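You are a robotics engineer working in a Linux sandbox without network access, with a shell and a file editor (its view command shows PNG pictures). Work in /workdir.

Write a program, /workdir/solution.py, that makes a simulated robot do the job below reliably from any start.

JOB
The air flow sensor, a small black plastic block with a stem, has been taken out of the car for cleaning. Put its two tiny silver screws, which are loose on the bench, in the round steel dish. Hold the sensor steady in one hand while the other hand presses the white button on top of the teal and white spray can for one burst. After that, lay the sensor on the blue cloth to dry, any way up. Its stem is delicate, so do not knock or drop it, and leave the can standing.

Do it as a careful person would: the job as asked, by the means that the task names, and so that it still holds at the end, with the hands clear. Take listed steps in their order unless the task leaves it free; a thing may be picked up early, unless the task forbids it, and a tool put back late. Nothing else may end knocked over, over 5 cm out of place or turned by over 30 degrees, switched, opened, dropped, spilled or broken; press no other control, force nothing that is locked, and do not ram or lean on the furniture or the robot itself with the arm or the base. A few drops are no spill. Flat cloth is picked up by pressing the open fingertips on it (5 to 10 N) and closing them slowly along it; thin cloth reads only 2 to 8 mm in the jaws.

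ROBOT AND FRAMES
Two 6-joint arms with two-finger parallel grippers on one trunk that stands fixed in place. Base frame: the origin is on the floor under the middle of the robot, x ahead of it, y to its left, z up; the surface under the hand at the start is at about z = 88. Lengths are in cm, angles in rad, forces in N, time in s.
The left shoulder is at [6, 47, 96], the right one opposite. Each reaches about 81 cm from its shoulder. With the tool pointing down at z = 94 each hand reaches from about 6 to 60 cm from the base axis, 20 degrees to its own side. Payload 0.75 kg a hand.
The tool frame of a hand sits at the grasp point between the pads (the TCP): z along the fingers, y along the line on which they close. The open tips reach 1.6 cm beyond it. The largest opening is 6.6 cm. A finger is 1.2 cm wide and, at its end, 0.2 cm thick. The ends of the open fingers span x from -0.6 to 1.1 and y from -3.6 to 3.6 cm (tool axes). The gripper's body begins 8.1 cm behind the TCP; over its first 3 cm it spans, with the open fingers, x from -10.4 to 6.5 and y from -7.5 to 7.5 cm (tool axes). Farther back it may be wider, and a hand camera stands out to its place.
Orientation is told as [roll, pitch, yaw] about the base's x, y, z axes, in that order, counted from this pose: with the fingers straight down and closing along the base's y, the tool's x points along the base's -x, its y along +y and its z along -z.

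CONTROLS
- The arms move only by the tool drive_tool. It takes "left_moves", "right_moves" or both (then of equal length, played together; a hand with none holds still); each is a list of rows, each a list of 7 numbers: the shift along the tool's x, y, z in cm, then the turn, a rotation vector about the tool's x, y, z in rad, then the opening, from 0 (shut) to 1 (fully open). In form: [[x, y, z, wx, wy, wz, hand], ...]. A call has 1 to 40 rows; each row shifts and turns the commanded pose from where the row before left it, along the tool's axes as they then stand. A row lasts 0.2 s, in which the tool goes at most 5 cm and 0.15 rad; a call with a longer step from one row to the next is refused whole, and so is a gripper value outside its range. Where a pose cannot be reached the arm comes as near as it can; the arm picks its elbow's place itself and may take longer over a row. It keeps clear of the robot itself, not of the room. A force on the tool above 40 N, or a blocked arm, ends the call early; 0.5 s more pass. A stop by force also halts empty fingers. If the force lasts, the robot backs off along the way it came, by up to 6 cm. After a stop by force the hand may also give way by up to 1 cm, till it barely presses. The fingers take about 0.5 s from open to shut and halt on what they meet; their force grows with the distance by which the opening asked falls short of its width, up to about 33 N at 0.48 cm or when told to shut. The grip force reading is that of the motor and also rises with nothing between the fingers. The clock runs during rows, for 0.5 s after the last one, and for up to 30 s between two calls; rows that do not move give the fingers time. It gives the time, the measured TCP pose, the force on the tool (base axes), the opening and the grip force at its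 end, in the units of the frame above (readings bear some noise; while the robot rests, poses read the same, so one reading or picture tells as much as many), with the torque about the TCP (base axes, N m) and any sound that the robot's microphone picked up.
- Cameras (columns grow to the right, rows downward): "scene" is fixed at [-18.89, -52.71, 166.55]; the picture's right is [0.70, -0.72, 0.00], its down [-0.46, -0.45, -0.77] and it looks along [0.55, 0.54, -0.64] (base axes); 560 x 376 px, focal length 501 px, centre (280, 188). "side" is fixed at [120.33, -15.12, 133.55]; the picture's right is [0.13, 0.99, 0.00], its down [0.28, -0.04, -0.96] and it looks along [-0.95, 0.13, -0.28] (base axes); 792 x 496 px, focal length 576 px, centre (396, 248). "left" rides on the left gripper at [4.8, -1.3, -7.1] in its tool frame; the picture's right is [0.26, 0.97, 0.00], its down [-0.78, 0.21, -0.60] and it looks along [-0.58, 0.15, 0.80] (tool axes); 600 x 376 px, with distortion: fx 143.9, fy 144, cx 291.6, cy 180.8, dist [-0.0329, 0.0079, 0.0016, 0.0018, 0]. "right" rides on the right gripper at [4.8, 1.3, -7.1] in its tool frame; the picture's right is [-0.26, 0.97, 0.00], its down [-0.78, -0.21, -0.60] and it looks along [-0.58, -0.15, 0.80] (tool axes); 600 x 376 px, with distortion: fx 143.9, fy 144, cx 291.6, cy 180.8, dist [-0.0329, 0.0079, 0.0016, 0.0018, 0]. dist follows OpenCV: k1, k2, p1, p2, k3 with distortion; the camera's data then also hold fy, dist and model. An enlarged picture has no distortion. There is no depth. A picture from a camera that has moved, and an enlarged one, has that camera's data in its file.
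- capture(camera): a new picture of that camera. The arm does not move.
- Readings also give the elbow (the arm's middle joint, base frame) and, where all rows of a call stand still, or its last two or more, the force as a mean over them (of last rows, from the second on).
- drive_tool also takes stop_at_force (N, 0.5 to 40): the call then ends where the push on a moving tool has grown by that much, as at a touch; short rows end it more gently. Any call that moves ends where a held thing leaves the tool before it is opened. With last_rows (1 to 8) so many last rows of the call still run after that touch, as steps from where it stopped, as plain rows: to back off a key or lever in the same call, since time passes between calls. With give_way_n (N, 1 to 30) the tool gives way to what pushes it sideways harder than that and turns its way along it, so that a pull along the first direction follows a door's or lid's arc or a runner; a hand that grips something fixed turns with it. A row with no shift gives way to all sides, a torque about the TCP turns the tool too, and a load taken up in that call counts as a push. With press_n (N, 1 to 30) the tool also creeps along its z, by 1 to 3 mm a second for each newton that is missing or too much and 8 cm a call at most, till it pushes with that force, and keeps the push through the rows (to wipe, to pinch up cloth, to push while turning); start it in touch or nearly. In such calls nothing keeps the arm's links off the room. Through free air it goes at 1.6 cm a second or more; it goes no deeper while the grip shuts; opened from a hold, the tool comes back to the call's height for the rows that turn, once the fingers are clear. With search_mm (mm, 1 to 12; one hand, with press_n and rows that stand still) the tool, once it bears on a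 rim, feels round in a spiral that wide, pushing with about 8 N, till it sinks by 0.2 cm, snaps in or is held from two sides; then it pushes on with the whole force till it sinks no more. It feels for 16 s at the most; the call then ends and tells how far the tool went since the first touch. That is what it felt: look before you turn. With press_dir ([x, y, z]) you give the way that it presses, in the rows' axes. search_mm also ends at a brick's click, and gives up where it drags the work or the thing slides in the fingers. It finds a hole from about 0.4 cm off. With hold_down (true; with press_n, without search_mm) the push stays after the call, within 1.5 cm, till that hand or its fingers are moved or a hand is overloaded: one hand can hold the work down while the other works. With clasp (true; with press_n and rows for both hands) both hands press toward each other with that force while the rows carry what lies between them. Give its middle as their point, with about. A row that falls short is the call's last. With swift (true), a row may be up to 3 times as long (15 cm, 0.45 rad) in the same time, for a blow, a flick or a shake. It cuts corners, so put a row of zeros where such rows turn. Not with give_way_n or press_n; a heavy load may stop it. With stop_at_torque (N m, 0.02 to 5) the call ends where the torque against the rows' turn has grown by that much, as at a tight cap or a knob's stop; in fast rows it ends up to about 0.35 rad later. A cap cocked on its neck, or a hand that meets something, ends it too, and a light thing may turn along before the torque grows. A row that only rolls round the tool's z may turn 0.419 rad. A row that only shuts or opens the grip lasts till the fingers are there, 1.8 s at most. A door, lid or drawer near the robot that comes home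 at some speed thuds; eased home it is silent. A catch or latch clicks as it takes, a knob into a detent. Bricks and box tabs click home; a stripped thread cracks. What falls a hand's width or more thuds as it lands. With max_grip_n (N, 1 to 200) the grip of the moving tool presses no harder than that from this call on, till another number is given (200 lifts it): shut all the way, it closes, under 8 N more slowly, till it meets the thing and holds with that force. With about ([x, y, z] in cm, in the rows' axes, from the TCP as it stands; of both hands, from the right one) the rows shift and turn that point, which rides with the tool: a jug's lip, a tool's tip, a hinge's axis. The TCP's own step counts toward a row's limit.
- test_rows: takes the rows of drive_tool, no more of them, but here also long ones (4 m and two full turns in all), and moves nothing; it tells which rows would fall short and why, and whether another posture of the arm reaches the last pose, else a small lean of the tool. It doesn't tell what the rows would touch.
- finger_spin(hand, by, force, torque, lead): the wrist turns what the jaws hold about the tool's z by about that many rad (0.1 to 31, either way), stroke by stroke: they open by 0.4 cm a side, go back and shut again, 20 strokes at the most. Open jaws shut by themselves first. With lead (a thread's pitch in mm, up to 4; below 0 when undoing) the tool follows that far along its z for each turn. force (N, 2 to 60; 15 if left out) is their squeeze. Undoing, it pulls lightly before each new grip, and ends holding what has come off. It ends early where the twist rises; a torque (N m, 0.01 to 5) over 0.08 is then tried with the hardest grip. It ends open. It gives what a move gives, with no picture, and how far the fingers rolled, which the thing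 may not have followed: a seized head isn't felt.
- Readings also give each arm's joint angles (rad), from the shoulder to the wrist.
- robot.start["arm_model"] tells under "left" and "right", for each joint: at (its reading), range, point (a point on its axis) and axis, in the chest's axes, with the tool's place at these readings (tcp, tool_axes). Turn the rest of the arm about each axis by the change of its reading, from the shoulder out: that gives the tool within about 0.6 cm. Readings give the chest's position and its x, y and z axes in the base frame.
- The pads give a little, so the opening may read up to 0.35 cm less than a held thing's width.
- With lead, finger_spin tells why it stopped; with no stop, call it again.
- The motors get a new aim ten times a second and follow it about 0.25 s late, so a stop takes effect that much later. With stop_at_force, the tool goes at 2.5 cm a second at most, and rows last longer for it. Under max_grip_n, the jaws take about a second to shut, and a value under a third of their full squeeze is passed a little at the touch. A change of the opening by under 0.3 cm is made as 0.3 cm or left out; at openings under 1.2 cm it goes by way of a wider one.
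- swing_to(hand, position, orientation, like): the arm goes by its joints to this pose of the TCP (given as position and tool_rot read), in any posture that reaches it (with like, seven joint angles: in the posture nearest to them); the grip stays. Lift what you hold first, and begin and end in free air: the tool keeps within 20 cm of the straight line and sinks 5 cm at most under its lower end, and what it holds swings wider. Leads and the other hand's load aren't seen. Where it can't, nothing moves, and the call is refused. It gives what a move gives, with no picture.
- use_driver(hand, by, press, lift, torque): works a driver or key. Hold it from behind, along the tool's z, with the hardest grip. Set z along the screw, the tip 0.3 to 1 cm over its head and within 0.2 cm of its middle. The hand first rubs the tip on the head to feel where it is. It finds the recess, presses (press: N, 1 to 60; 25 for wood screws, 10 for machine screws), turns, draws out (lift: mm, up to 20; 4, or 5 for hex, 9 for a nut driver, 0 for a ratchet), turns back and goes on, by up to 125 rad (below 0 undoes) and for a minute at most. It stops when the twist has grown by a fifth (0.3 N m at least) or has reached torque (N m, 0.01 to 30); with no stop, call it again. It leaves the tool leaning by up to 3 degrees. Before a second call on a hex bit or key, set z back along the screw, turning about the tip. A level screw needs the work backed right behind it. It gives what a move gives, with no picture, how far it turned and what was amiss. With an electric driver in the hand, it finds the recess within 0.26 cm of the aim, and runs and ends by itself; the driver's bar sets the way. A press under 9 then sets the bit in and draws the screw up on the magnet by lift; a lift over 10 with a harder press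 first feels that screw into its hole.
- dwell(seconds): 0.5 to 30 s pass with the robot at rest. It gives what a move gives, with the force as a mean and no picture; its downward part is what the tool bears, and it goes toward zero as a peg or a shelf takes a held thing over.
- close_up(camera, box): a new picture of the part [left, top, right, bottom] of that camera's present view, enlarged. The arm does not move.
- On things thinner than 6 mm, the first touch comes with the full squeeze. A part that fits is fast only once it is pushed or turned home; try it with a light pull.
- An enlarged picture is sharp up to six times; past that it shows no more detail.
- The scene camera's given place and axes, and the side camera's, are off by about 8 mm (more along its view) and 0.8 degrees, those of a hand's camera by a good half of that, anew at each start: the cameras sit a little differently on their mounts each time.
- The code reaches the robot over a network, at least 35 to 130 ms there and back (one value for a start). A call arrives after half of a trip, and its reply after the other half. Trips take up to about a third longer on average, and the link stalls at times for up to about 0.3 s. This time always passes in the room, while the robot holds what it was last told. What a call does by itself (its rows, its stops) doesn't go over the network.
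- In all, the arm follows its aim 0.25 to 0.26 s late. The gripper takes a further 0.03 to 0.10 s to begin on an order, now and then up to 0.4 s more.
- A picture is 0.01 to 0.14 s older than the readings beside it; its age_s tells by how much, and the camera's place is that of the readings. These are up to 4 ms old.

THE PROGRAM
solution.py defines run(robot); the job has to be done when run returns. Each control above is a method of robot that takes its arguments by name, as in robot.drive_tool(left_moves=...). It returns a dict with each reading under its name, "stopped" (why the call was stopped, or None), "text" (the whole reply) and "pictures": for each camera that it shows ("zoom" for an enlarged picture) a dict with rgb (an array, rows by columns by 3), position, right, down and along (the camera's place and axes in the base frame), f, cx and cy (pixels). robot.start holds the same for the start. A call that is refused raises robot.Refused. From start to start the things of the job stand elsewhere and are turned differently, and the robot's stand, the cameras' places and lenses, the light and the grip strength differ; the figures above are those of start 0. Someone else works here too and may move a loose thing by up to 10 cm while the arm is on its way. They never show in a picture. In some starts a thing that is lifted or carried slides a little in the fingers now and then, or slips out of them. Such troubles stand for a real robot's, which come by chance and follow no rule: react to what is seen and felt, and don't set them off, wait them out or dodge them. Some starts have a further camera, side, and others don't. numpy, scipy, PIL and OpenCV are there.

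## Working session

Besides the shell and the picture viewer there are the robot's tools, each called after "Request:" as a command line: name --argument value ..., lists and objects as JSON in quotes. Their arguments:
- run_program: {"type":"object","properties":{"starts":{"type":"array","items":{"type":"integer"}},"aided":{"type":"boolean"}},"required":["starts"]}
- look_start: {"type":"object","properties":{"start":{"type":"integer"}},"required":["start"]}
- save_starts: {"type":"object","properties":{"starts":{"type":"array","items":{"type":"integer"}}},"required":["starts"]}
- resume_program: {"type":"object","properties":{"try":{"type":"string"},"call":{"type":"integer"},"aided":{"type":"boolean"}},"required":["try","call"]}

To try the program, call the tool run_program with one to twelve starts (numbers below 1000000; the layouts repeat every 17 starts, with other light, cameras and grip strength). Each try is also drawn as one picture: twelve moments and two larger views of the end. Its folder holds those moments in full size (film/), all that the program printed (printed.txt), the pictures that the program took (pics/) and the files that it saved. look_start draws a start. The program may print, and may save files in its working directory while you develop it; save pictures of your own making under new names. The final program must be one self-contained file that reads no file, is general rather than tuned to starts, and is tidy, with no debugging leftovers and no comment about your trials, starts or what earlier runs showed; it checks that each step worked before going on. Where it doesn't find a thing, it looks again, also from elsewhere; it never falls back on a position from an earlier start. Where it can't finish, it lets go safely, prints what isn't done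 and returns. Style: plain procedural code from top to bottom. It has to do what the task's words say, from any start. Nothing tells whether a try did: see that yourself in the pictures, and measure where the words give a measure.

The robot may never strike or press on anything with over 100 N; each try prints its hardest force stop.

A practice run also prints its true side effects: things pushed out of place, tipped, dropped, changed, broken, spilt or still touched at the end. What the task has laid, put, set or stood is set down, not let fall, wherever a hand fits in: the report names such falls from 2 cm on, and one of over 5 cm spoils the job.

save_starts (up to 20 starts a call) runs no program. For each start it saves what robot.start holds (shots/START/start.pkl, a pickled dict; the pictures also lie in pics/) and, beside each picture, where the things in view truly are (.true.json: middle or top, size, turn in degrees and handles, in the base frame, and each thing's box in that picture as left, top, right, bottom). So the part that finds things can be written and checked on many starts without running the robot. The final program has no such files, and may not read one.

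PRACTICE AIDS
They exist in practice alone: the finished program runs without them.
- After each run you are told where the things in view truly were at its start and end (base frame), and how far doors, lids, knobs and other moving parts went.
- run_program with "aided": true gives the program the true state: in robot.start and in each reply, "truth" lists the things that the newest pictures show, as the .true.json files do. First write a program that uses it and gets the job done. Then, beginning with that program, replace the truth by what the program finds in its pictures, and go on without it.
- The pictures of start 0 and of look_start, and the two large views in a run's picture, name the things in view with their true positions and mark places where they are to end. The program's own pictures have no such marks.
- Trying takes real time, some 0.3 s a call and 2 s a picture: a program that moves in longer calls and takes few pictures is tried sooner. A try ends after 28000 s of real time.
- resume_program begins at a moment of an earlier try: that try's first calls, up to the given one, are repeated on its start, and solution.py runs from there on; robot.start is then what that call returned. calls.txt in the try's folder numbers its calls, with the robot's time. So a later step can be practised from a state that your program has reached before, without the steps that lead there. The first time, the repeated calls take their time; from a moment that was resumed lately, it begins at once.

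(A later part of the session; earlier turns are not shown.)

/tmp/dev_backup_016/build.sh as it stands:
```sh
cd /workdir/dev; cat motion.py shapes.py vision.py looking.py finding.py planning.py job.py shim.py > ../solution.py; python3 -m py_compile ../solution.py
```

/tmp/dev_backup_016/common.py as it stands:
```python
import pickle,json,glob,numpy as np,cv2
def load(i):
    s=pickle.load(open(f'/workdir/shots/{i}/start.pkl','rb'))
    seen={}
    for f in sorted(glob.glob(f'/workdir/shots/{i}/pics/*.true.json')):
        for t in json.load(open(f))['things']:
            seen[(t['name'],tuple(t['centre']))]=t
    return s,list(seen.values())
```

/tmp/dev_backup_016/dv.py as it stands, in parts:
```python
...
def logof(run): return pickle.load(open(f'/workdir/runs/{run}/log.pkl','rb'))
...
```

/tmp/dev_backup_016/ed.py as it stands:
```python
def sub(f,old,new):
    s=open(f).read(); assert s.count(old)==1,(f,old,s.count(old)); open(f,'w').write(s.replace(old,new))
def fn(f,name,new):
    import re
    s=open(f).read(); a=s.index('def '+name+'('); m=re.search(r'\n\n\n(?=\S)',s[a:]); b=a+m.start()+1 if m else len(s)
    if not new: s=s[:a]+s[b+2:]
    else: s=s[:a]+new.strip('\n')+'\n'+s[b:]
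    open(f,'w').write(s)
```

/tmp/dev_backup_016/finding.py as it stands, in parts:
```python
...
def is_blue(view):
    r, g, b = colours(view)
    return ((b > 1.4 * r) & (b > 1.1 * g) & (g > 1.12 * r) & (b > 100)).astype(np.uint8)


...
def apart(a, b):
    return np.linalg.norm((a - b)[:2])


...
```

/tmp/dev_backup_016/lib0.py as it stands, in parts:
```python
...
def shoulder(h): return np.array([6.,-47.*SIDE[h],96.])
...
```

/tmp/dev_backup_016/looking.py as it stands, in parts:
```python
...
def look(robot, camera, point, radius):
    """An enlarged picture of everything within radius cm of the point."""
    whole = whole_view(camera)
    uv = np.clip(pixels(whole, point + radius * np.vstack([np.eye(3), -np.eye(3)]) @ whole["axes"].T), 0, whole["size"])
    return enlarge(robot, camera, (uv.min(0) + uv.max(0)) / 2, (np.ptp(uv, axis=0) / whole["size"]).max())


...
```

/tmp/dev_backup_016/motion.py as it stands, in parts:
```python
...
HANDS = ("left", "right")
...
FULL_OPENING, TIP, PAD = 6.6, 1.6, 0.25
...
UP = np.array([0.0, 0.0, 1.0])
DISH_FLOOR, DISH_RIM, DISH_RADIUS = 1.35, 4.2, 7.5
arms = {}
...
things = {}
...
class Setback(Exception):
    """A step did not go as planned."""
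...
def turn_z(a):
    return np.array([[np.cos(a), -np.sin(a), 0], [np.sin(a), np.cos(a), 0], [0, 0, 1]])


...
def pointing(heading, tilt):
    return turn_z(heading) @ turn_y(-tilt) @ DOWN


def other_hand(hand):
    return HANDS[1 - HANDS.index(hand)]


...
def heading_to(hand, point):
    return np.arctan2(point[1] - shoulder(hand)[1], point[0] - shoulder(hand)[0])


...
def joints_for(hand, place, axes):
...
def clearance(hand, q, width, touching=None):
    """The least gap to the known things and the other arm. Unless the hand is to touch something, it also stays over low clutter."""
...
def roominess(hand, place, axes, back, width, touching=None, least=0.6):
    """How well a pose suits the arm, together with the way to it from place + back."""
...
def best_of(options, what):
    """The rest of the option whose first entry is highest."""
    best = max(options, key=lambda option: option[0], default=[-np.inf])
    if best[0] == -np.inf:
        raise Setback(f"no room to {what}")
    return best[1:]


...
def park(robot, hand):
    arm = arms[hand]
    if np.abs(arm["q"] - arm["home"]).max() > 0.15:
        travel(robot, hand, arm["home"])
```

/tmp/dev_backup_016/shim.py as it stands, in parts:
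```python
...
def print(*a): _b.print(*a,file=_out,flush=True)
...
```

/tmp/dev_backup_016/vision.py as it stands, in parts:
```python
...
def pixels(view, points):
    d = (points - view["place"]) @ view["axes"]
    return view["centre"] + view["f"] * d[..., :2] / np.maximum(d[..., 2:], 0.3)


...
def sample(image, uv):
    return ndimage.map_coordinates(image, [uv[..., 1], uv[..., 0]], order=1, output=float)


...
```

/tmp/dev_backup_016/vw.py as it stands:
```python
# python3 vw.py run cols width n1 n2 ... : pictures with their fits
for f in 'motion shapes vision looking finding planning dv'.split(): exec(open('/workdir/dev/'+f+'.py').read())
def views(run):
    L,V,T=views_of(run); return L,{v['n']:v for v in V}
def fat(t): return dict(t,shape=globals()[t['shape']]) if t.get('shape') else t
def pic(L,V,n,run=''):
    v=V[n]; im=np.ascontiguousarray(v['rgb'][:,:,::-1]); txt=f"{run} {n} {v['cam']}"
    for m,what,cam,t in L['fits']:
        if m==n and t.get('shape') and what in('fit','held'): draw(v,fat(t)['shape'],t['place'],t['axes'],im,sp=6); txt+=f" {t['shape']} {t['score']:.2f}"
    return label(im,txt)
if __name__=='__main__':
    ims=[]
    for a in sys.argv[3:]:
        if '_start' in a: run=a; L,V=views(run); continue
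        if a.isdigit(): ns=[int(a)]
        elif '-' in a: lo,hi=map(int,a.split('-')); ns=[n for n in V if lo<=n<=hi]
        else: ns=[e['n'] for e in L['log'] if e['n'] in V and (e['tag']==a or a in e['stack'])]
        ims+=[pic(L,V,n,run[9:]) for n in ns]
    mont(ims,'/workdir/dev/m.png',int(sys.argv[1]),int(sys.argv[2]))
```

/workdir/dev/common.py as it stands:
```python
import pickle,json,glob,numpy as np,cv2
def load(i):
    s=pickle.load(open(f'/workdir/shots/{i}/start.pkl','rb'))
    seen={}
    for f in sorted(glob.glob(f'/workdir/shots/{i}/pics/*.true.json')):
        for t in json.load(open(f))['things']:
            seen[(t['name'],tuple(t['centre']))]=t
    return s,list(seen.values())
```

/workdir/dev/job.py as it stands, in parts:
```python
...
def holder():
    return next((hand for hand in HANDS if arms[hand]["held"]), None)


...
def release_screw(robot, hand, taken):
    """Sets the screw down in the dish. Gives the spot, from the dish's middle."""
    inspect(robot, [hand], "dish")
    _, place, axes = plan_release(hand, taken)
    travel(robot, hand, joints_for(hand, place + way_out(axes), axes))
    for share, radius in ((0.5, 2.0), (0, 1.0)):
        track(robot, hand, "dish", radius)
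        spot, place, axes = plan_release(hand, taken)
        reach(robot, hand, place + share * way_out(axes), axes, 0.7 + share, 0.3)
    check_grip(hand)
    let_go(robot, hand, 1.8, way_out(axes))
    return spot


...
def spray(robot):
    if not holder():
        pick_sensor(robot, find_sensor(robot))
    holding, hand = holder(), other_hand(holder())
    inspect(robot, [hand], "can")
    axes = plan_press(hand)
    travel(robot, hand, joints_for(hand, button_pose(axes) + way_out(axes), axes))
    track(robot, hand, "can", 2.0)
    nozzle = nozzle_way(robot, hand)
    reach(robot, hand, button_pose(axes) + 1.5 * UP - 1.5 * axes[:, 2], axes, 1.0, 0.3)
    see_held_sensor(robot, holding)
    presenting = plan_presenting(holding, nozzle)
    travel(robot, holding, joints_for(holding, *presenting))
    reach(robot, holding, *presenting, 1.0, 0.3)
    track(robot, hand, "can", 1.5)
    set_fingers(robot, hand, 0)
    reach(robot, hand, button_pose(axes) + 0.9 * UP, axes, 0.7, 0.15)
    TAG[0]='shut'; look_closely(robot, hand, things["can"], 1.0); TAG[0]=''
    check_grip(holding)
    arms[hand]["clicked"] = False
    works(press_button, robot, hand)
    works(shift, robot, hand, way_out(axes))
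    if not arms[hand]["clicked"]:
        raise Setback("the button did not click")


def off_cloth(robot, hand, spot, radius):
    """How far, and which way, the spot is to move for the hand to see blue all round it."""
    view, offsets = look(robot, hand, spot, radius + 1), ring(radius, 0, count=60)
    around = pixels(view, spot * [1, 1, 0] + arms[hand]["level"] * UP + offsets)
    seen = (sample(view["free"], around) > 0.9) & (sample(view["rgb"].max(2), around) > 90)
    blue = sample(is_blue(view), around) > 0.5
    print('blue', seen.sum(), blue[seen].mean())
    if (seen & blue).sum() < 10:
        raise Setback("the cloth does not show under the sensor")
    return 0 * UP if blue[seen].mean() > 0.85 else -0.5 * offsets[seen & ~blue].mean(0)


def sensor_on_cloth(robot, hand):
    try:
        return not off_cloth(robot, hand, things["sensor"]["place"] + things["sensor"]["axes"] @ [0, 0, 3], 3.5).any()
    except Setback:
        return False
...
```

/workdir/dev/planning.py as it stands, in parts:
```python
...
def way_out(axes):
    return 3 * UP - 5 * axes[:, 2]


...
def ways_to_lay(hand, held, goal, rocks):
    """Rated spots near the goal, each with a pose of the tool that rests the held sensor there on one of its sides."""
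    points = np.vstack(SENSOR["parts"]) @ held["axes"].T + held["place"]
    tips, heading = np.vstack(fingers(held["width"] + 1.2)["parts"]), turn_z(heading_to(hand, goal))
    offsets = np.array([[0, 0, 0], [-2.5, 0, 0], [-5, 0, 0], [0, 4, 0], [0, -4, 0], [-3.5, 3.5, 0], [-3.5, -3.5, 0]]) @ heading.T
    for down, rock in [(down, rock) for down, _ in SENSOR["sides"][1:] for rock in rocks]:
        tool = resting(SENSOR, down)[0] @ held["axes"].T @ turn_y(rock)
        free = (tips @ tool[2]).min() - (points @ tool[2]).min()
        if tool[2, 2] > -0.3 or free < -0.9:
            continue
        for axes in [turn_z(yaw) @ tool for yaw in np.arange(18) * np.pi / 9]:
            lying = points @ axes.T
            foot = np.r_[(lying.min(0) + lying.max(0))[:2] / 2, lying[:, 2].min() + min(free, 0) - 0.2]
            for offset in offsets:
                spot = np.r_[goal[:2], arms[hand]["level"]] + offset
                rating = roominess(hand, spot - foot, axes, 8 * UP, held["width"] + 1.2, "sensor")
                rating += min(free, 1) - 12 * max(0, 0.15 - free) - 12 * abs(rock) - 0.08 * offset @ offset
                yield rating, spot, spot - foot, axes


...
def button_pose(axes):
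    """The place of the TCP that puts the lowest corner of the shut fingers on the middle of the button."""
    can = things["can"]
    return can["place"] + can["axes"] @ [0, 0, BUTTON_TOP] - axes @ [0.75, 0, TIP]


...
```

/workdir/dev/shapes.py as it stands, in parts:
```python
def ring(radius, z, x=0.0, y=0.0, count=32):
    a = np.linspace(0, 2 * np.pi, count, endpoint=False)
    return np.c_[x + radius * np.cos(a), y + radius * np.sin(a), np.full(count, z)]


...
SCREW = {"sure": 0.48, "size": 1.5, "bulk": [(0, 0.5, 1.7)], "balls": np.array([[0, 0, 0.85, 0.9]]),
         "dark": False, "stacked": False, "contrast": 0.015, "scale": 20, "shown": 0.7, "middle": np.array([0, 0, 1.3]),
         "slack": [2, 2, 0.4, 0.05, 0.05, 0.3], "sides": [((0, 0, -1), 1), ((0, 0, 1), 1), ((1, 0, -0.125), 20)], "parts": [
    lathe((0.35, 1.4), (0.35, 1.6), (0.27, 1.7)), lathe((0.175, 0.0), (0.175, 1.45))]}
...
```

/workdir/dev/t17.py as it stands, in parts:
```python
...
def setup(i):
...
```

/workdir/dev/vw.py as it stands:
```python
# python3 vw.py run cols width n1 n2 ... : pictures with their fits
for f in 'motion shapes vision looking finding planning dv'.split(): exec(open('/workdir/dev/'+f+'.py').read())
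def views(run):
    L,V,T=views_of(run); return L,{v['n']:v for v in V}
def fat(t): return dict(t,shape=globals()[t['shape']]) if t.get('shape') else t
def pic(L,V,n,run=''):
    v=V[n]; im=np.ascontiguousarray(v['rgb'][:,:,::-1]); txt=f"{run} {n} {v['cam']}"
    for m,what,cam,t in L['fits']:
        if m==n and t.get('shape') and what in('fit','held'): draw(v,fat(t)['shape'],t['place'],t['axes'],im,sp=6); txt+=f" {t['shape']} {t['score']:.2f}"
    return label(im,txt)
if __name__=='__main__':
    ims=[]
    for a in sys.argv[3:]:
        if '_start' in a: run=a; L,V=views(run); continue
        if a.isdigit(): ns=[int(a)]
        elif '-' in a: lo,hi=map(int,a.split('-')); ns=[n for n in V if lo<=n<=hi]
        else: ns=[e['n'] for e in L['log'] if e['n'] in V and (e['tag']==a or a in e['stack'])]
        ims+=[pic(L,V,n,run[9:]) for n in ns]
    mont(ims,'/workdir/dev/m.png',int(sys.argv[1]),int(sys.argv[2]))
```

Request:
run_program --starts '[5,7,9,10,11,12]' --aided true

```text
start 5: the program ran to its end; ended at 325 s after 190 calls; force stops 0; side effects: cross-head screw was let fall 2 cm into its place; picture: runs/017_start5/film.png
truly, at the start (base frame, cm): cross-head screw middle [31.1, -3.5, 88.9], turned -3.0 degrees; steel parts dish middle [61.3, -0.6, 90.1], turned 19.0 degrees; cross-head screw middle [39.9, -11.4, 88.9], turned 166.0 degrees; air flow sensor middle [43.3, -35.3, 91.0], turned 127.0 degrees; spray button middle [42.0, -18.0, 107.3], slid to -0.0 (shut 0.0, open 0.3); shop cloth middle [58.0, -21.0, 88.1], its own corners [[47.1, -12.2, 88.1], [49.3, -31.9, 88.1], [69.0, -29.9, 88.3], [66.9, -10.0, 88.1]], 100% lying open; sensor cleaner can middle [42.0, -18.0, 97.1], turned -90.0 degrees
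truly, at the end (base frame, cm): cross-head screw middle [58.1, 1.2, 89.7], turned -101.0 degrees; steel parts dish middle [61.3, -0.6, 90.1], turned 19.0 degrees; cross-head screw middle [60.0, -1.1, 89.7], turned -157.0 degrees; air flow sensor middle [57.3, -22.2, 89.6], turned -161.0 degrees; spray button middle [42.0, -18.0, 107.3], slid to -0.0 (shut 0.0, open 0.3); shop cloth middle [58.0, -21.0, 88.1], its own corners [[47.1, -12.1, 88.1], [49.2, -31.9, 88.1], [68.9, -29.8, 88.3], [66.8, -10.0, 88.1]], 100% lying open; sensor cleaner can middle [42.0, -18.0, 97.1], turned -90.0 degrees
truly, parts that move: spray button slides from 0 (shut) to 3 (open) mm: -0 at the start, -0 to 2.3 on the way, -0 at the end; erase key slides from 0 (shut) to 2 (open) mm: -0 at the start, -0 to -0 on the way, -0 at the end; data key slides from 0 (shut) to 2 (open) mm: -0 at the start, -0 to -0 on the way, -0 at the end; read key slides from 0 (shut) to 2 (open) mm: -0 at the start, -0 to -0 on the way, -0 at the end

start 7: the program ran to its end; ended at 382 s after 206 calls; force stops 0; side effects: none; picture: runs/017_start7/film.png
truly, at the start (base frame, cm): cross-head screw middle [34.8, -3.0, 88.9], turned 84.0 degrees; steel parts dish middle [51.7, 7.8, 90.1], turned -120.0 degrees; cross-head screw middle [29.7, 0.5, 88.9], turned 131.0 degrees; air flow sensor middle [33.9, -37.9, 91.0], turned 50.0 degrees; spray button middle [37.0, -13.0, 107.3], slid to -0.0 (shut 0.0, open 0.3); shop cloth middle [53.0, -16.0, 88.1], its own corners [[42.1, -7.2, 88.1], [44.3, -26.9, 88.1], [64.0, -24.9, 88.3], [61.9, -5.0, 88.1]], 100% lying open; cross-head screwdriver middle [43.3, -56.8, 89.3], turned -82.0 degrees; torch middle [51.1, -58.0, 90.2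], turned -78.0 degrees; sensor cleaner can middle [37.0, -13.0, 97.1], turned -90.0 degrees; data key middle [58.1, 30.0, 90.7], slid to -0.0 (shut 0.0, open 0.2); read key middle [61.1, 31.7, 90.7], slid to -0.0 (shut 0.0, open 0.2); pliers middle [62.9, -50.0, 88.8], turned 80.0 degrees; erase key middle [61.1, 28.3, 90.7], slid to -0.0 (shut 0.0, open 0.2); fault code reader middle [62.3, 30.0, 89.1], turned -90.0 degrees
truly, at the end (base frame, cm): cross-head screw middle [50.8, 8.4, 89.7], turned 54.0 degrees; steel parts dish middle [51.7, 7.8, 90.1], turned -120.0 degrees; air flow sensor middle [55.3, -11.7, 89.6], turned -165.0 degrees; spray button middle [37.0, -13.0, 107.3], slid to -0.0 (shut 0.0, open 0.3); shop cloth middle [53.1, -16.3, 88.1], its own corners [[42.3, -7.3, 88.1], [44.1, -27.1, 88.1], [63.9, -25.4, 88.3], [62.1, -5.5, 88.1]], 100% lying open; cross-head screwdriver middle [43.3, -56.8, 89.3], turned -82.0 degrees; torch middle [51.1, -58.0, 90.2], turned -78.0 degrees; sensor cleaner can middle [37.0, -13.0, 97.1], turned -90.0 degrees; data key middle [58.1, 30.0, 90.7], slid to -0.0 (shut 0.0, open 0.2); read key middle [61.1, 31.7, 90.7], slid to -0.0 (shut 0.0, open 0.2); pliers middle [62.9, -50.0, 88.8], turned 80.0 degrees; erase key middle [61.1, 28.3, 90.7], slid to -0.0 (shut 0.0, open 0.2)
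truly, parts that move: spray button slides from 0 (shut) to 3 (open) mm: -0 at the start, -0 to 2.3 on the way, -0 at the end; data key slides from 0 (shut) to 2 (open) mm: -0 at the start, -0 to -0 on the way, -0 at the end; read key slides from 0 (shut) to 2 (open) mm: -0 at the start, -0 to -0 on the way, -0 at the end; erase key slides from 0 (shut) to 2 (open) mm: -0 at the start, -0 to -0 on the way, -0 at the end

start 9: the program ran to its end; ended at 330 s after 198 calls; force stops 0; side effects: none; picture: runs/017_start9/film.png
truly, at the start (base frame, cm): cross-head screw middle [33.1, -1.1, 88.9], turned 6.0 degrees; steel parts dish middle [53.4, 4.7, 90.1], turned 171.0 degrees; cross-head screw middle [37.4, -8.0, 88.9], turned -96.0 degrees; air flow sensor middle [39.9, -45.2, 91.0], turned 134.0 degrees; spray button middle [37.0, -18.0, 107.3], slid to -0.0 (shut 0.0, open 0.3); shop cloth middle [53.0, -21.0, 88.1], its own corners [[42.1, -12.2, 88.1], [44.3, -31.9, 88.1], [64.0, -29.9, 88.3], [61.9, -10.0, 88.1]], 100% lying open; sensor cleaner can middle [37.0, -18.0, 97.1], turned -90.0 degrees; cross-head screwdriver middle [50.5, -61.8, 89.3], turned -82.0 degrees; torch middle [58.3, -63.0, 90.2], turned -78.0 degrees; data key middle [58.1, 25.0, 90.7], slid to -0.0 (shut 0.0, open 0.2); read key middle [61.1, 26.7, 90.7], slid to -0.0 (shut 0.0, open 0.2)
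truly, at the end (base frame, cm): cross-head screw middle [54.2, 4.2, 89.7], turned 32.0 degrees; steel parts dish middle [53.4, 4.7, 90.1], turned 171.0 degrees; cross-head screw middle [56.9, 2.8, 89.7], turned -103.0 degrees; air flow sensor middle [53.5, -20.3, 89.6], turned 177.0 degrees; spray button middle [37.0, -18.0, 107.3], slid to -0.0 (shut 0.0, open 0.3); shop cloth middle [53.0, -21.0, 88.1], its own corners [[42.1, -12.1, 88.1], [44.2, -31.9, 88.1], [64.0, -29.9, 88.3], [61.9, -10.0, 88.1]], 100% lying open; sensor cleaner can middle [37.0, -18.0, 97.1], turned -90.0 degrees; cross-head screwdriver middle [50.5, -61.8, 89.3], turned -82.0 degrees; torch middle [58.3, -63.0, 90.2], turned -78.0 degrees; data key middle [58.1, 25.0, 90.7], slid to -0.0 (shut 0.0, open 0.2)
truly, parts that move: spray button slides from 0 (shut) to 3 (open) mm: -0 at the start, -0 to 2.8 on the way, -0 at the end; data key slides from 0 (shut) to 2 (open) mm: -0 at the start, -0 to -0 on the way, -0 at the end; read key slides from 0 (shut) to 2 (open) mm: -0 at the start, -0 to -0 on the way, -0 at the end; erase key slides from 0 (shut) to 2 (open) mm: -0 at the start, -0 to -0 on the way, -0 at the end

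start 10: the program ran to its end; ended at 301 s after 176 calls; force stops 0; side effects: none; picture: runs/017_start10/film.png
truly, at the start (base frame, cm): cross-head screw middle [38.2, 38.4, 88.9], turned 92.0 degrees; steel parts dish middle [56.7, 41.3, 90.1], turned -119.0 degrees; cross-head screw middle [43.3, 27.9, 88.9], turned -44.0 degrees; air flow sensor middle [28.9, -8.5, 91.0], turned -42.0 degrees; spray button middle [37.0, 17.0, 107.3], slid to -0.0 (shut 0.0, open 0.3); shop cloth middle [53.0, 14.0, 88.1], its own corners [[42.1, 22.8, 88.1], [44.3, 3.1, 88.1], [64.0, 5.1, 88.3], [61.9, 25.0, 88.1]], 100% lying open; sensor cleaner can middle [37.0, 17.0, 97.1], turned -90.0 degrees; cross-head screwdriver middle [48.6, -26.8, 89.3], turned -82.0 degrees; torch middle [56.4, -28.0, 90.2], turned -78.0 degrees
truly, at the end (base frame, cm): cross-head screw middle [57.7, 40.4, 89.7], turned -75.0 degrees; steel parts dish middle [56.7, 41.3, 90.1], turned -119.0 degrees; cross-head screw middle [61.7, 41.7, 89.7], turned 147.0 degrees; air flow sensor middle [51.7, 15.2, 89.6], turned 34.0 degrees; spray button middle [37.0, 17.0, 107.3], slid to -0.0 (shut 0.0, open 0.3); shop cloth middle [53.0, 14.0, 88.1], its own corners [[42.1, 22.9, 88.1], [44.3, 3.1, 88.1], [64.0, 5.2, 88.3], [61.9, 25.0, 88.1]], 100% lying open; sensor cleaner can middle [37.0, 17.0, 97.1], turned -90.0 degrees; cross-head screwdriver middle [48.6, -26.8, 89.3], turned -82.0 degrees; torch middle [56.4, -28.0, 90.2], turned -78.0 degrees
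truly, parts that move: spray button slides from 0 (shut) to 3 (open) mm: -0 at the start, -0 to -0 on the way, -0 at the end; data key slides from 0 (shut) to 2 (open) mm: -0 at the start, -0 to -0 on the way, -0 at the end; erase key slides from 0 (shut) to 2 (open) mm: -0 at the start, -0 to -0 on the way, -0 at the end; read key slides from 0 (shut) to 2 (open) mm: -0 at the start, -0 to -0 on the way, -0 at the end

start 11: the program ran to its end; ended at 357 s after 201 calls; force stops 0; side effects: none; picture: runs/017_start11/film.png
truly, at the start (base frame, cm): cross-head screw middle [41.3, -2.6, 88.9], turned 93.0 degrees; steel parts dish middle [62.9, 10.3, 90.1], turned 8.0 degrees; cross-head screw middle [43.3, -4.3, 88.9], turned 36.0 degrees; air flow sensor middle [58.6, -38.1, 91.0], turned 115.0 degrees; spray button middle [37.0, -18.0, 107.3], slid to -0.0 (shut 0.0, open 0.3); shop cloth middle [53.0, -21.0, 88.1], its own corners [[42.1, -12.2, 88.1], [44.3, -31.9, 88.1], [64.0, -29.9, 88.3], [61.9, -10.0, 88.1]], 100% lying open; sensor cleaner can middle [37.0, -18.0, 97.1], turned -90.0 degrees; cross-head screwdriver middle [57.6, -61.8, 89.3], turned -82.0 degrees; data key middle [58.1, 25.0, 90.7], slid to -0.0 (shut 0.0, open 0.2); read key middle [61.1, 26.7, 90.7], slid to -0.0 (shut 0.0, open 0.2)
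truly, at the end (base frame, cm): cross-head screw middle [63.8, 9.8, 89.7], turned -85.0 degrees; steel parts dish middle [62.9, 10.3, 90.1], turned 8.0 degrees; cross-head screw middle [65.8, 10.8, 89.7], turned 43.0 degrees; air flow sensor middle [54.5, -21.2, 89.4], turned -14.0 degrees; spray button middle [37.0, -18.0, 107.3], slid to -0.0 (shut 0.0, open 0.3); shop cloth middle [53.4, -20.5, 88.1], its own corners [[42.5, -11.7, 88.1], [44.7, -31.5, 88.1], [64.4, -29.4, 88.3], [62.2, -9.5, 88.1]], 100% lying open; sensor cleaner can middle [37.0, -18.0, 97.1], turned -90.0 degrees; cross-head screwdriver middle [57.6, -61.8, 89.3], turned -82.0 degrees; data key middle [58.1, 25.0, 90.7], slid to -0.0 (shut 0.0, open 0.2)
truly, parts that move: spray button slides from 0 (shut) to 3 (open) mm: -0 at the start, -0 to 1.9 on the way, -0 at the end; data key slides from 0 (shut) to 2 (open) mm: -0 at the start, -0 to -0 on the way, -0 at the end; read key slides from 0 (shut) to 2 (open) mm: -0 at the start, -0 to -0 on the way, -0 at the end; erase key slides from 0 (shut) to 2 (open) mm: -0 at the start, -0 to -0 on the way, -0 at the end

start 12: the program ran to its end; ended at 348 s after 193 calls; force stops 0; side effects: none; picture: runs/017_start12/film.png
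truly, at the start (base frame, cm): cross-head screw middle [27.7, 13.8, 88.9], turned -52.0 degrees; steel parts dish middle [52.6, 14.6, 90.1], turned -17.0 degrees; cross-head screw middle [32.8, 19.8, 88.9], turned -71.0 degrees; air flow sensor middle [42.3, -30.9, 91.0], turned 164.0 degrees; spray button middle [37.0, -13.0, 107.3], slid to -0.0 (shut 0.0, open 0.3); shop cloth middle [53.0, -16.0, 88.1], its own corners [[42.1, -7.2, 88.1], [44.3, -26.9, 88.1], [64.0, -24.9, 88.3], [61.9, -5.0, 88.1]], 100% lying open; cross-head screwdriver middle [44.4, -56.8, 89.3], turned -82.0 degrees; torch middle [52.2, -58.0, 90.2], turned -78.0 degrees; sensor cleaner can middle [37.0, -13.0, 97.1], turned -90.0 degrees; data key middle [58.1, 30.0, 90.7], slid to -0.0 (shut 0.0, open 0.2); read key middle [61.1, 31.7, 90.7], slid to -0.0 (shut 0.0, open 0.2); pliers middle [64.0, -50.0, 88.8], turned 80.0 degrees; erase key middle [61.1, 28.3, 90.7], slid to -0.0 (shut 0.0, open 0.2); fault code reader middle [62.3, 30.0, 89.1], turned -90.0 degrees
truly, at the end (base frame, cm): cross-head screw middle [53.3, 13.2, 89.7], turned -83.0 degrees; steel parts dish middle [52.6, 14.6, 90.1], turned -16.0 degrees; cross-head screw middle [51.3, 14.9, 89.7], turned -5.0 degrees; air flow sensor middle [54.5, -16.8, 89.5], turned -147.0 degrees; spray button middle [37.0, -13.0, 107.3], slid to -0.0 (shut 0.0, open 0.3); shop cloth middle [53.5, -16.2, 88.1], its own corners [[42.3, -7.7, 88.1], [45.0, -27.4, 88.1], [64.7, -24.8, 88.3], [62.0, -5.0, 88.1]], 100% lying open; cross-head screwdriver middle [44.4, -56.8, 89.3], turned -82.0 degrees; torch middle [52.2, -58.0, 90.2], turned -78.0 degrees; sensor cleaner can middle [37.0, -13.0, 97.1], turned -90.0 degrees; data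 key middle [58.1, 30.0, 90.7], slid to -0.0 (shut 0.0, open 0.2); read key middle [61.1, 31.7, 90.7], slid to -0.0 (shut 0.0, open 0.2); pliers middle [64.0, -50.0, 88.8], turned 80.0 degrees; erase key middle [61.1, 28.3, 90.7], slid to -0.0 (shut 0.0, open 0.2)
truly, parts that move: spray button slides from 0 (shut) to 3 (open) mm: -0 at the start, -0 to 2.5 on the way, -0 at the end; data key slides from 0 (shut) to 2 (open) mm: -0 at the start, -0 to -0 on the way, -0 at the end; read key slides from 0 (shut) to 2 (open) mm: -0 at the start, -0 to -0 on the way, -0 at the end; erase key slides from 0 (shut) to 2 (open) mm: -0 at the start, -0 to -0 on the way, -0 at the end
```

```bash
cd /workdir/dev && python3 rep.py 017; grep -n "press\|heard" ../runs/017_start10/dbg.txt | head -40
```

```text
017_start5 m0.7 | m0.84 | g31 | g34 | in dish 1 | g77 | g79 | g82 | in dish 2 | nozzle [-1.  0.  0.] | CLICK[160] | off [-14.1  -0.9   0.2] | b54/1.00 | b41/1.00 | touch [ 0.04  0.22 -0.11] | b46/0.98 | The job is done. | END calls 190 time 324.6 cpu 104 | press [-0.12 -0.01 -1.14] 3.86 True
017_start7 m0.77 | m0.82 | g29 | in dish 1 | g65 | in dish 2 | nozzle [-1.    0.05  0.  ] | CLICK[172] | off [-10.8  -1.    2.5] | b57/1.00 | b44/1.00 | touch [ 0.29 -0.01 -0.45] | b38/0.97 | The job is done. | END calls 206 time 382.0 cpu 144 | press [ 0.17  0.07 -1.08] 5.92 True
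017_start9 m0.76 | m0.78 | g35 | in dish 1 | g81 | in dish 2 | nozzle [-1.    0.04  0.  ] | CLICK[164] | off [-13.8   0.    2.8] | b60/0.95 | b46/0.98 | touch [-0.   0.1 -0.7] | b55/0.85 | The job is done. | END calls 198 time 330.0 cpu 108 | press [-0.04  0.27 -1.2 ] 6.8 True
017_start10 m0.74 | m0.81 | g30 | in dish 1 | g68 | in dish 2 | 
   !!129 no room to press the button. | 
   !!131 no room to press the button. | 
   !!133 no room to press the button. | 
   !!135 no room to press the button. | 
   !!137 no room to press the button. | 
   !!139 no room to press the button. | b60/0.95 | b43/0.98 | touch [-0.05  0.15 -0.46] | b51/0.82 | 
   !!166 the sensor does not lie on the cloth. | b52/0.94 | Not done: spraying the sensor. | END calls 176 time 301.0 cpu 112 | 
017_start11 m0.78 | m0.82 | g40 | in dish 1 | g89 | in dish 2 | nozzle [-1.    0.02  0.  ] | CLICK[172] | off [-12.4  -0.5   1.7] | b58/0.97 | b55/1.00 | touch [0.04 0.03 0.32] | b36/0.97 | The job is done. | END calls 201 time 357.1 cpu 139 | press [ 0.21  0.18 -1.04] 2.96 True
017_start12 m0.69 | m0.78 | g25 | in dish 1 | g73 | in dish 2 | nozzle [-1.    0.01  0.  ] | CLICK[152] | off [-10.6  -1.5   1.6] | b44/1.00 | b50/0.98 | touch [ 0.05  0.06 -0.59] | b38/0.84 | 
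   !!181 the sensor does not lie on the cloth. | b38/1.00 | The job is done. | END calls 193 time 347.7 cpu 116 | press [ 0.06  0.1  -1.28] 3.72 True
61:Setback: no room to press the button.
63:Setback: no room to press the button.
65:Setback: no room to press the button.
67:Setback: no room to press the button.
69:Setback: no room to press the button.
71:Setback: no room to press the button.
```

```bash
cd /workdir/dev && sed -n 1,62p ../runs/017_start10/dbg.txt | grep -i "can" ; python3 - <<'E'
exec(open('/workdir/dev/vw.py').read().split("if __name__")[0])
L,V=views('017_start10')
e=[e for e in L['log'] if e['n']==129][0]
for h in HANDS:
    arms[h].update(e['arms'][h]); 
    if arms[h]['held']: arms[h]['held']=fat(arms[h]['held'])
    print(h,arms[h]['place'],arms[h]['level'],bool(arms[h]['held']))
things.clear(); things.update({k:fat(t) for k,t in e['things'].items()})
print({k:t['place'] for k,t in things.items()})
for tilt in np.arange(0.5,1.47,0.08):
    ax=pointing(heading_to('right',things['can']['place']),tilt); q=joints_for('right',button_pose(ax),ax); q2=joints_for('right',button_pose(ax)+way_out(ax),ax)
    print(round(tilt,2),q,q2,clearance('right',q,6.6,'can'),clearance('right',q2,6.6,'can'))
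L=logof('017_start7')
for e in L['log'][::-1]:
    s=[t['centre'] for t in e.get('truth',[]) if t['name']=='cross-head screw']
    if len(s)==2: print(e['n'],s); break
E
```

```text
[4] fit scene CAN 0.76 at [35.98 18.21 87.17] up [-0.01  0.01  1.  ] err [-1.02  1.21]
[4] found can scene CAN 0.76 at [35.98 18.21 87.17] up [-0.01  0.01  1.  ] err [-1.02  1.21]
[15] fit right CAN 0.67 at [37.65 17.46 88.8 ] up [ 0.04 -0.01  1.  ] err [0.65 0.46]
[18] fit left CAN 0.76 at [37.32 17.11 87.9 ] up [-0.01 -0.01  1.  ] err [0.32 0.11]
[70] fit left CAN_BODY 0.59 at [37.94 16.58 88.32] up [-0.02 -0.01  1.  ] err [ 0.94 -0.42]
[77] fit left CAN_BODY 0.23 at [37.72 16.63 88.34] up [-0.02 -0.01  1.  ] err [ 0.72 -0.37]
[80] fit left CAN_BODY 0.27 at [38.19 12.71 87.49] up [-0.01 -0.    1.  ] err [ 1.19 -4.29]
[129] fit right CAN 0.77 at [38.04 17.63 88.42] up [0.05 0.01 1.  ] err [1.04 0.63]
[131] fit right CAN 0.80 at [38.16 17.64 88.48] up [0.06 0.   1.  ] err [1.16 0.64]
left [ 26.28  -5.68 103.64] 88.13559785851643 True
right [ 39.17   1.81 115.71] 88.64756752185423 False
{'can': array([37.94, 16.58, 88.32]), 'dish': array([56.74, 40.75, 88.08]), 'cloth': array([52.16, 14.77, 88.  ])}
0.5 [ 1.1   0.9   0.2   0.    1.54 -0.  ] [ 1.1   0.79  0.2   0.    1.65 -0.  ] -1.380938045181706 0.8331284471576419
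0.58 [ 1.1   0.9   0.2   0.    1.46 -0.  ] [ 1.1   0.79  0.2   0.    1.57 -0.  ] -1.4144379044208666 1.630888519710683
0.66 [ 1.1   0.91  0.2   0.    1.38 -0.  ] [ 1.1   0.79  0.2   0.    1.49 -0.  ] -1.5366601877506438 2.4800960957053064
0.74 [ 1.1   0.91  0.2   0.    1.29 -0.  ] [ 1.1   0.8   0.2   0.    1.41 -0.  ] -1.7515025988225714 3.0395874938947127
0.82 [ 1.1   0.92  0.2   0.    1.21 -0.  ] [ 1.1   0.8   0.2   0.    1.32 -0.  ] -2.072336649237706 3.169114495060583
0.9 [ 1.1   0.93  0.2   0.    1.12 -0.  ] [ 1.1   0.77  0.28  0.    1.19 -0.  ] -2.5082014224544658 3.2960540209716456
0.98 [ 1.1   0.75  0.58  0.    0.83 -0.  ] [ 1.1   0.56  0.72  0.    0.88 -0.01] -1.9019476030186029 2.515606458565939
1.06 [ 1.1   0.67  0.78  0.01  0.63 -0.01] [ 1.1   0.48  0.92  0.01  0.68 -0.01] -1.9252143173648282 1.418502116175297
1.14 [ 1.1   0.62  0.92  0.01  0.46 -0.01] [ 1.1   0.42  1.08  0.01  0.5  -0.01] -2.8213928717658474 0.43017570550747664
1.22 [ 1.1   0.58  1.03  0.01  0.31 -0.01] [ 1.1   0.38  1.2   0.01  0.34 -0.01] -3.9950063148627257 -0.38376804194487946
1.3 [ 1.1   0.56  1.12  0.02  0.16 -0.02] [ 1.1   0.36  1.3   0.02  0.18 -0.02] -4.955416452188789 -1.8752069169316732
1.38 [ 1.1   0.56  1.19  0.23  0.02 -0.23] [ 1.1   0.35  1.39  0.19  0.02 -0.19] -5.304059463393091 -3.460696233290767
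1.46 [ 1.1   0.56  1.25  3.11  0.12 -3.11] [ 1.1   0.35  1.45  3.11  0.13 -3.11] -4.737697395049013 -4.661640663017105
206 [[50.8, 8.4, 89.7], [52.9, 7.3, 89.7]]
```

```bash
cd /workdir/dev && cat > t44.py <<'E'
exec(open('t17.py').read().split("if __name__")[0])
for i in (5,13,2,8):
  setup(i)
  for hand in HANDS:
    hd=heading_to(hand,things['dish']['place']); out=[]
    for along in np.arange(-4.5,4.6,1.0):
        spot=things['dish']['place']+turn_z(hd)@[along,0,0]+(DISH_FLOOR-.1)*UP; best=None
        for fall in np.arange(0.3,3.3,0.2):
            for tilt in np.arange(0.3,1.1,0.03):
                ax=pointing(hd,tilt); lo=np.array([[0.8,0,TIP],[-.3,0,TIP],[0.2,0,2.35]])@ax.T; pl=spot-lo[lo[:,2].argmin()]+fall*UP
                if roominess(hand,pl,ax,way_out(ax),1.8,'bench')>-np.inf: best=(fall,tilt); break
            if best: break
        out.append('%.1f/%.2f'%best if best else '--')
    print(i,hand,*out)
E
python3 t44.py; python3 vw.py 3 560 017_start5 release_screw
```

```text
5 left 2.7/0.57 2.1/0.63 1.7/0.66 1.1/0.72 0.7/0.75 0.9/0.81 0.9/0.87 -- -- --
5 right -- -- -- -- -- -- -- -- -- --
13 left 2.5/0.45 1.7/0.48 1.1/0.51 0.3/0.54 0.3/0.60 0.3/0.63 0.3/0.69 0.3/0.75 1.3/0.81 1.9/0.87
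13 right -- -- -- -- -- -- -- -- -- --
2 left 2.5/0.42 1.7/0.45 0.9/0.48 0.3/0.51 0.3/0.54 0.3/0.60 0.3/0.66 0.3/0.69 0.5/0.75 1.3/0.81
2 right -- -- -- -- -- -- -- -- -- --
8 left 2.5/0.45 1.7/0.48 1.1/0.51 0.3/0.54 0.3/0.60 0.3/0.63 0.3/0.69 0.3/0.72 0.9/0.78 1.5/0.84
8 right -- -- -- -- -- -- -- -- -- --
```

View /workdir/runs/017_start5/film.png

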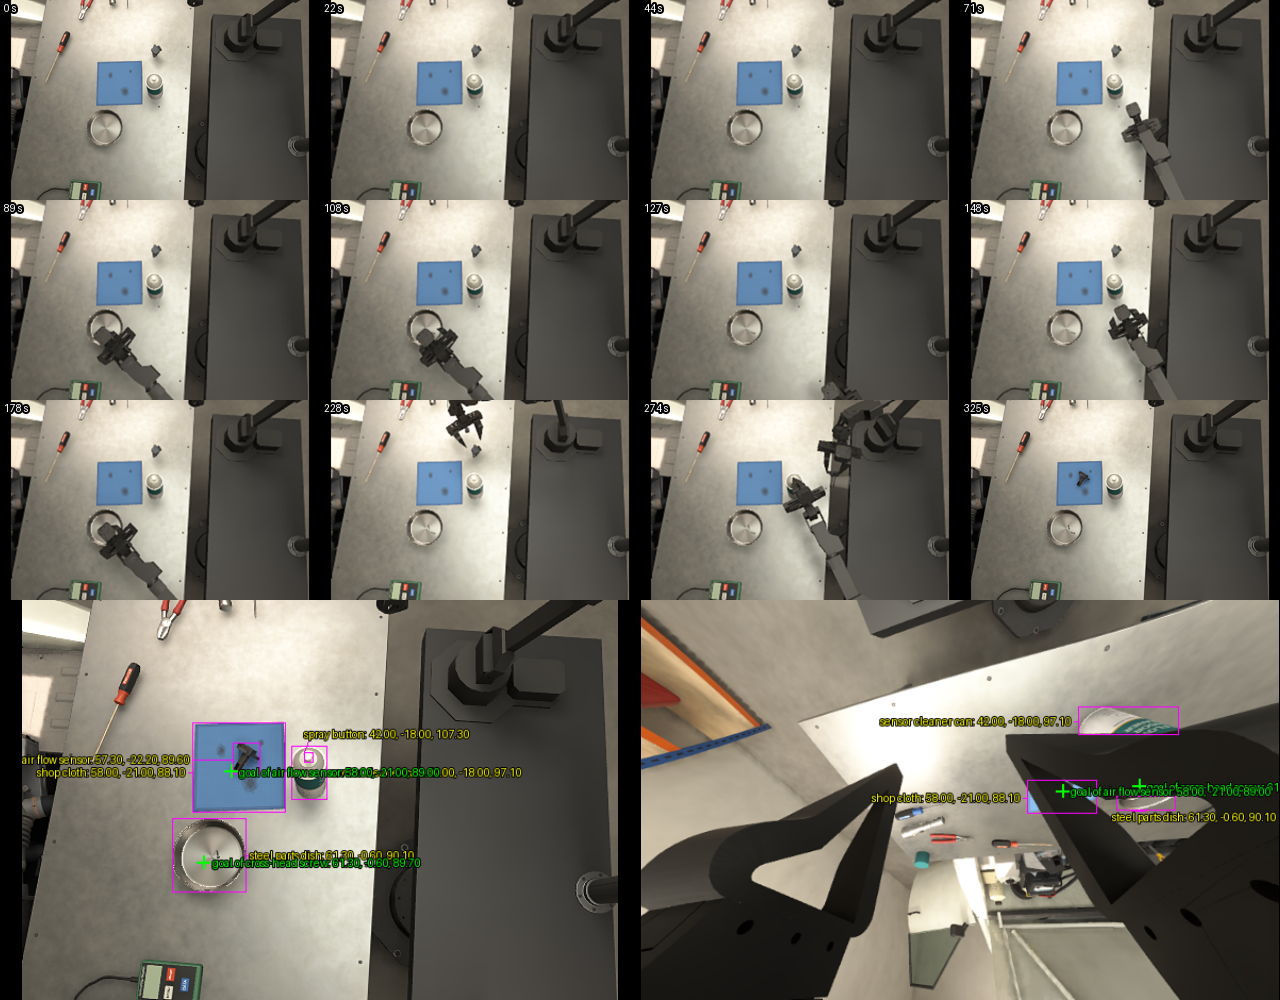

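```bash
cd /workdir/dev && cat > e3.py <<'E'
from ed import *
fn('planning.py','plan_release','''
def plan_release(hand, taken, falls=(0.3, 0.7, 1.0, 1.3, 1.7, 2.4, 3.2)):
    """A spot on the dish's floor, from its middle and away from those taken, and the tool's pose that sets the screw there."""
    options, held = [], arms[hand]["held"]
    ends = np.array([[0.8, 0, TIP], [-0.3, 0, TIP]])
    if held:
        ends = np.vstack([ends, np.vstack(SCREW["parts"]) @ held["axes"].T + held["place"]])
    offsets = np.vstack([ring(3.3, 0, count=8), ring(2.0, 0, count=8), ring(0.7, 0, count=2)])
    for offset in offsets @ turn_z(heading_to(hand, things["dish"]["place"])).T:
        spot = things["dish"]["place"] * [1, 1, 0] + offset + (arms[hand]["level"] + DISH_FLOOR - 0.1) * UP
        crowding = max([0] + [3.3 - apart(offset, other) for other in taken]) + 0.5 * (offset @ offset < 1)
        for tilt in np.arange(0.2, 0.95, 0.05):
            axes = pointing(heading_to(hand, spot), tilt)
            for fall in falls:
                place = spot - axes @ ends[(ends @ axes[2]).argmin()] + fall * UP
                room = roominess(hand, place, axes, way_out(axes), 1.8, "bench")
                options.append((room - abs(tilt - 0.35) - 1.5 * crowding - 3.5 * fall - 10 * max(0, fall - 1), offset, place, axes))
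                if room > 2:
                    break
    return best_of(options, "reach into the dish")
''')
sub('planning.py','0.08 * offset @ offset','0.12 * offset @ offset')
sub('job.py','''    holding, hand = holder(), other_hand(holder())
''','''    holding, hand = holder(), other_hand(holder())
    if apart(arms[holding]["place"], shoulder(hand)) < apart(things["can"]["place"], shoulder(hand)) + 3:
        park(robot, holding)
''')
fn('job.py','off_cloth','''
def off_cloth(robot, hand, spot, radius):
    """How far, and which way, the spot is to move for the hand to see cloth all round it."""
    view, offsets = look(robot, hand, spot, radius + 2), ring(radius, 0, count=60)
    around = pixels(view, spot * [1, 1, 0] + arms[hand]["level"] * UP + offsets)
    cloth = is_blue(view)
    patches = cv2.findContours(cloth, cv2.RETR_EXTERNAL, cv2.CHAIN_APPROX_SIMPLE)[0]
    if patches:
        cv2.fillConvexPoly(cloth, cv2.convexHull(max(patches, key=cv2.contourArea)), 1)
    seen = (sample(view["free"], around) > 0.9) & (sample(view["rgb"].max(2), around) > 90)
    blue = sample(cloth, around) > 0.5
    print('blue', seen.sum(), blue[seen].mean())
    if (seen & blue).sum() < 10:
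        raise Setback("the cloth does not show under the sensor")
    return 0 * UP if blue[seen].mean() > 0.85 else -0.5 * offsets[seen & ~blue].mean(0)
''')
E
python3 e3.py && sh build.sh && (python3 t17.py 0 > o0.txt 2>&1 & python3 t17.py 1 > o1.txt 2>&1; wait); cat o0.txt o1.txt | grep -o '^== [0-9]*\|rel [^|]*\|!!.*\|[0-9.]*$' | tr '\n' ' '
```

```text
== 0 rel 1 4.0 z 91.3 91.3  7.2 == 2 rel 1 2.7 z 91.3 91.3  5.6 == 4 rel 1 2.7 z 91.3 91.3  6.0 == 6 rel 1 4.0 z 91.3 91.3  6.3 == 8 rel 1 2.7 z 91.3 91.3  5.2 == 10 rel 1 4.0 z 91.3 91.3  6.2 == 12 rel 1 4.0 z 91.3 91.3  6.7 == 14 rel 1 2.7 z 91.3 91.3  6.1 == 16 rel 1 4.0 z 91.3 91.3  6.6 == 1 rel 1 4.0 z 91.3 91.3  6.9 == 3 rel 1 4.0 z 91.3 91.3  6.9 == 5 rel 1 1.4 z 91.9 91.9  5.1 == 7 rel 1 4.0 z 91.3 91.3  6.3 == 9 rel 1 4.0 z 91.3 91.3  6.6 == 11 rel 1 2.7 z 91.3 91.3  6.2 == 13 rel 1 2.7 z 91.3 91.3  5.5 == 15 rel 1 4.0 z 91.3 91.3  6.6 
```

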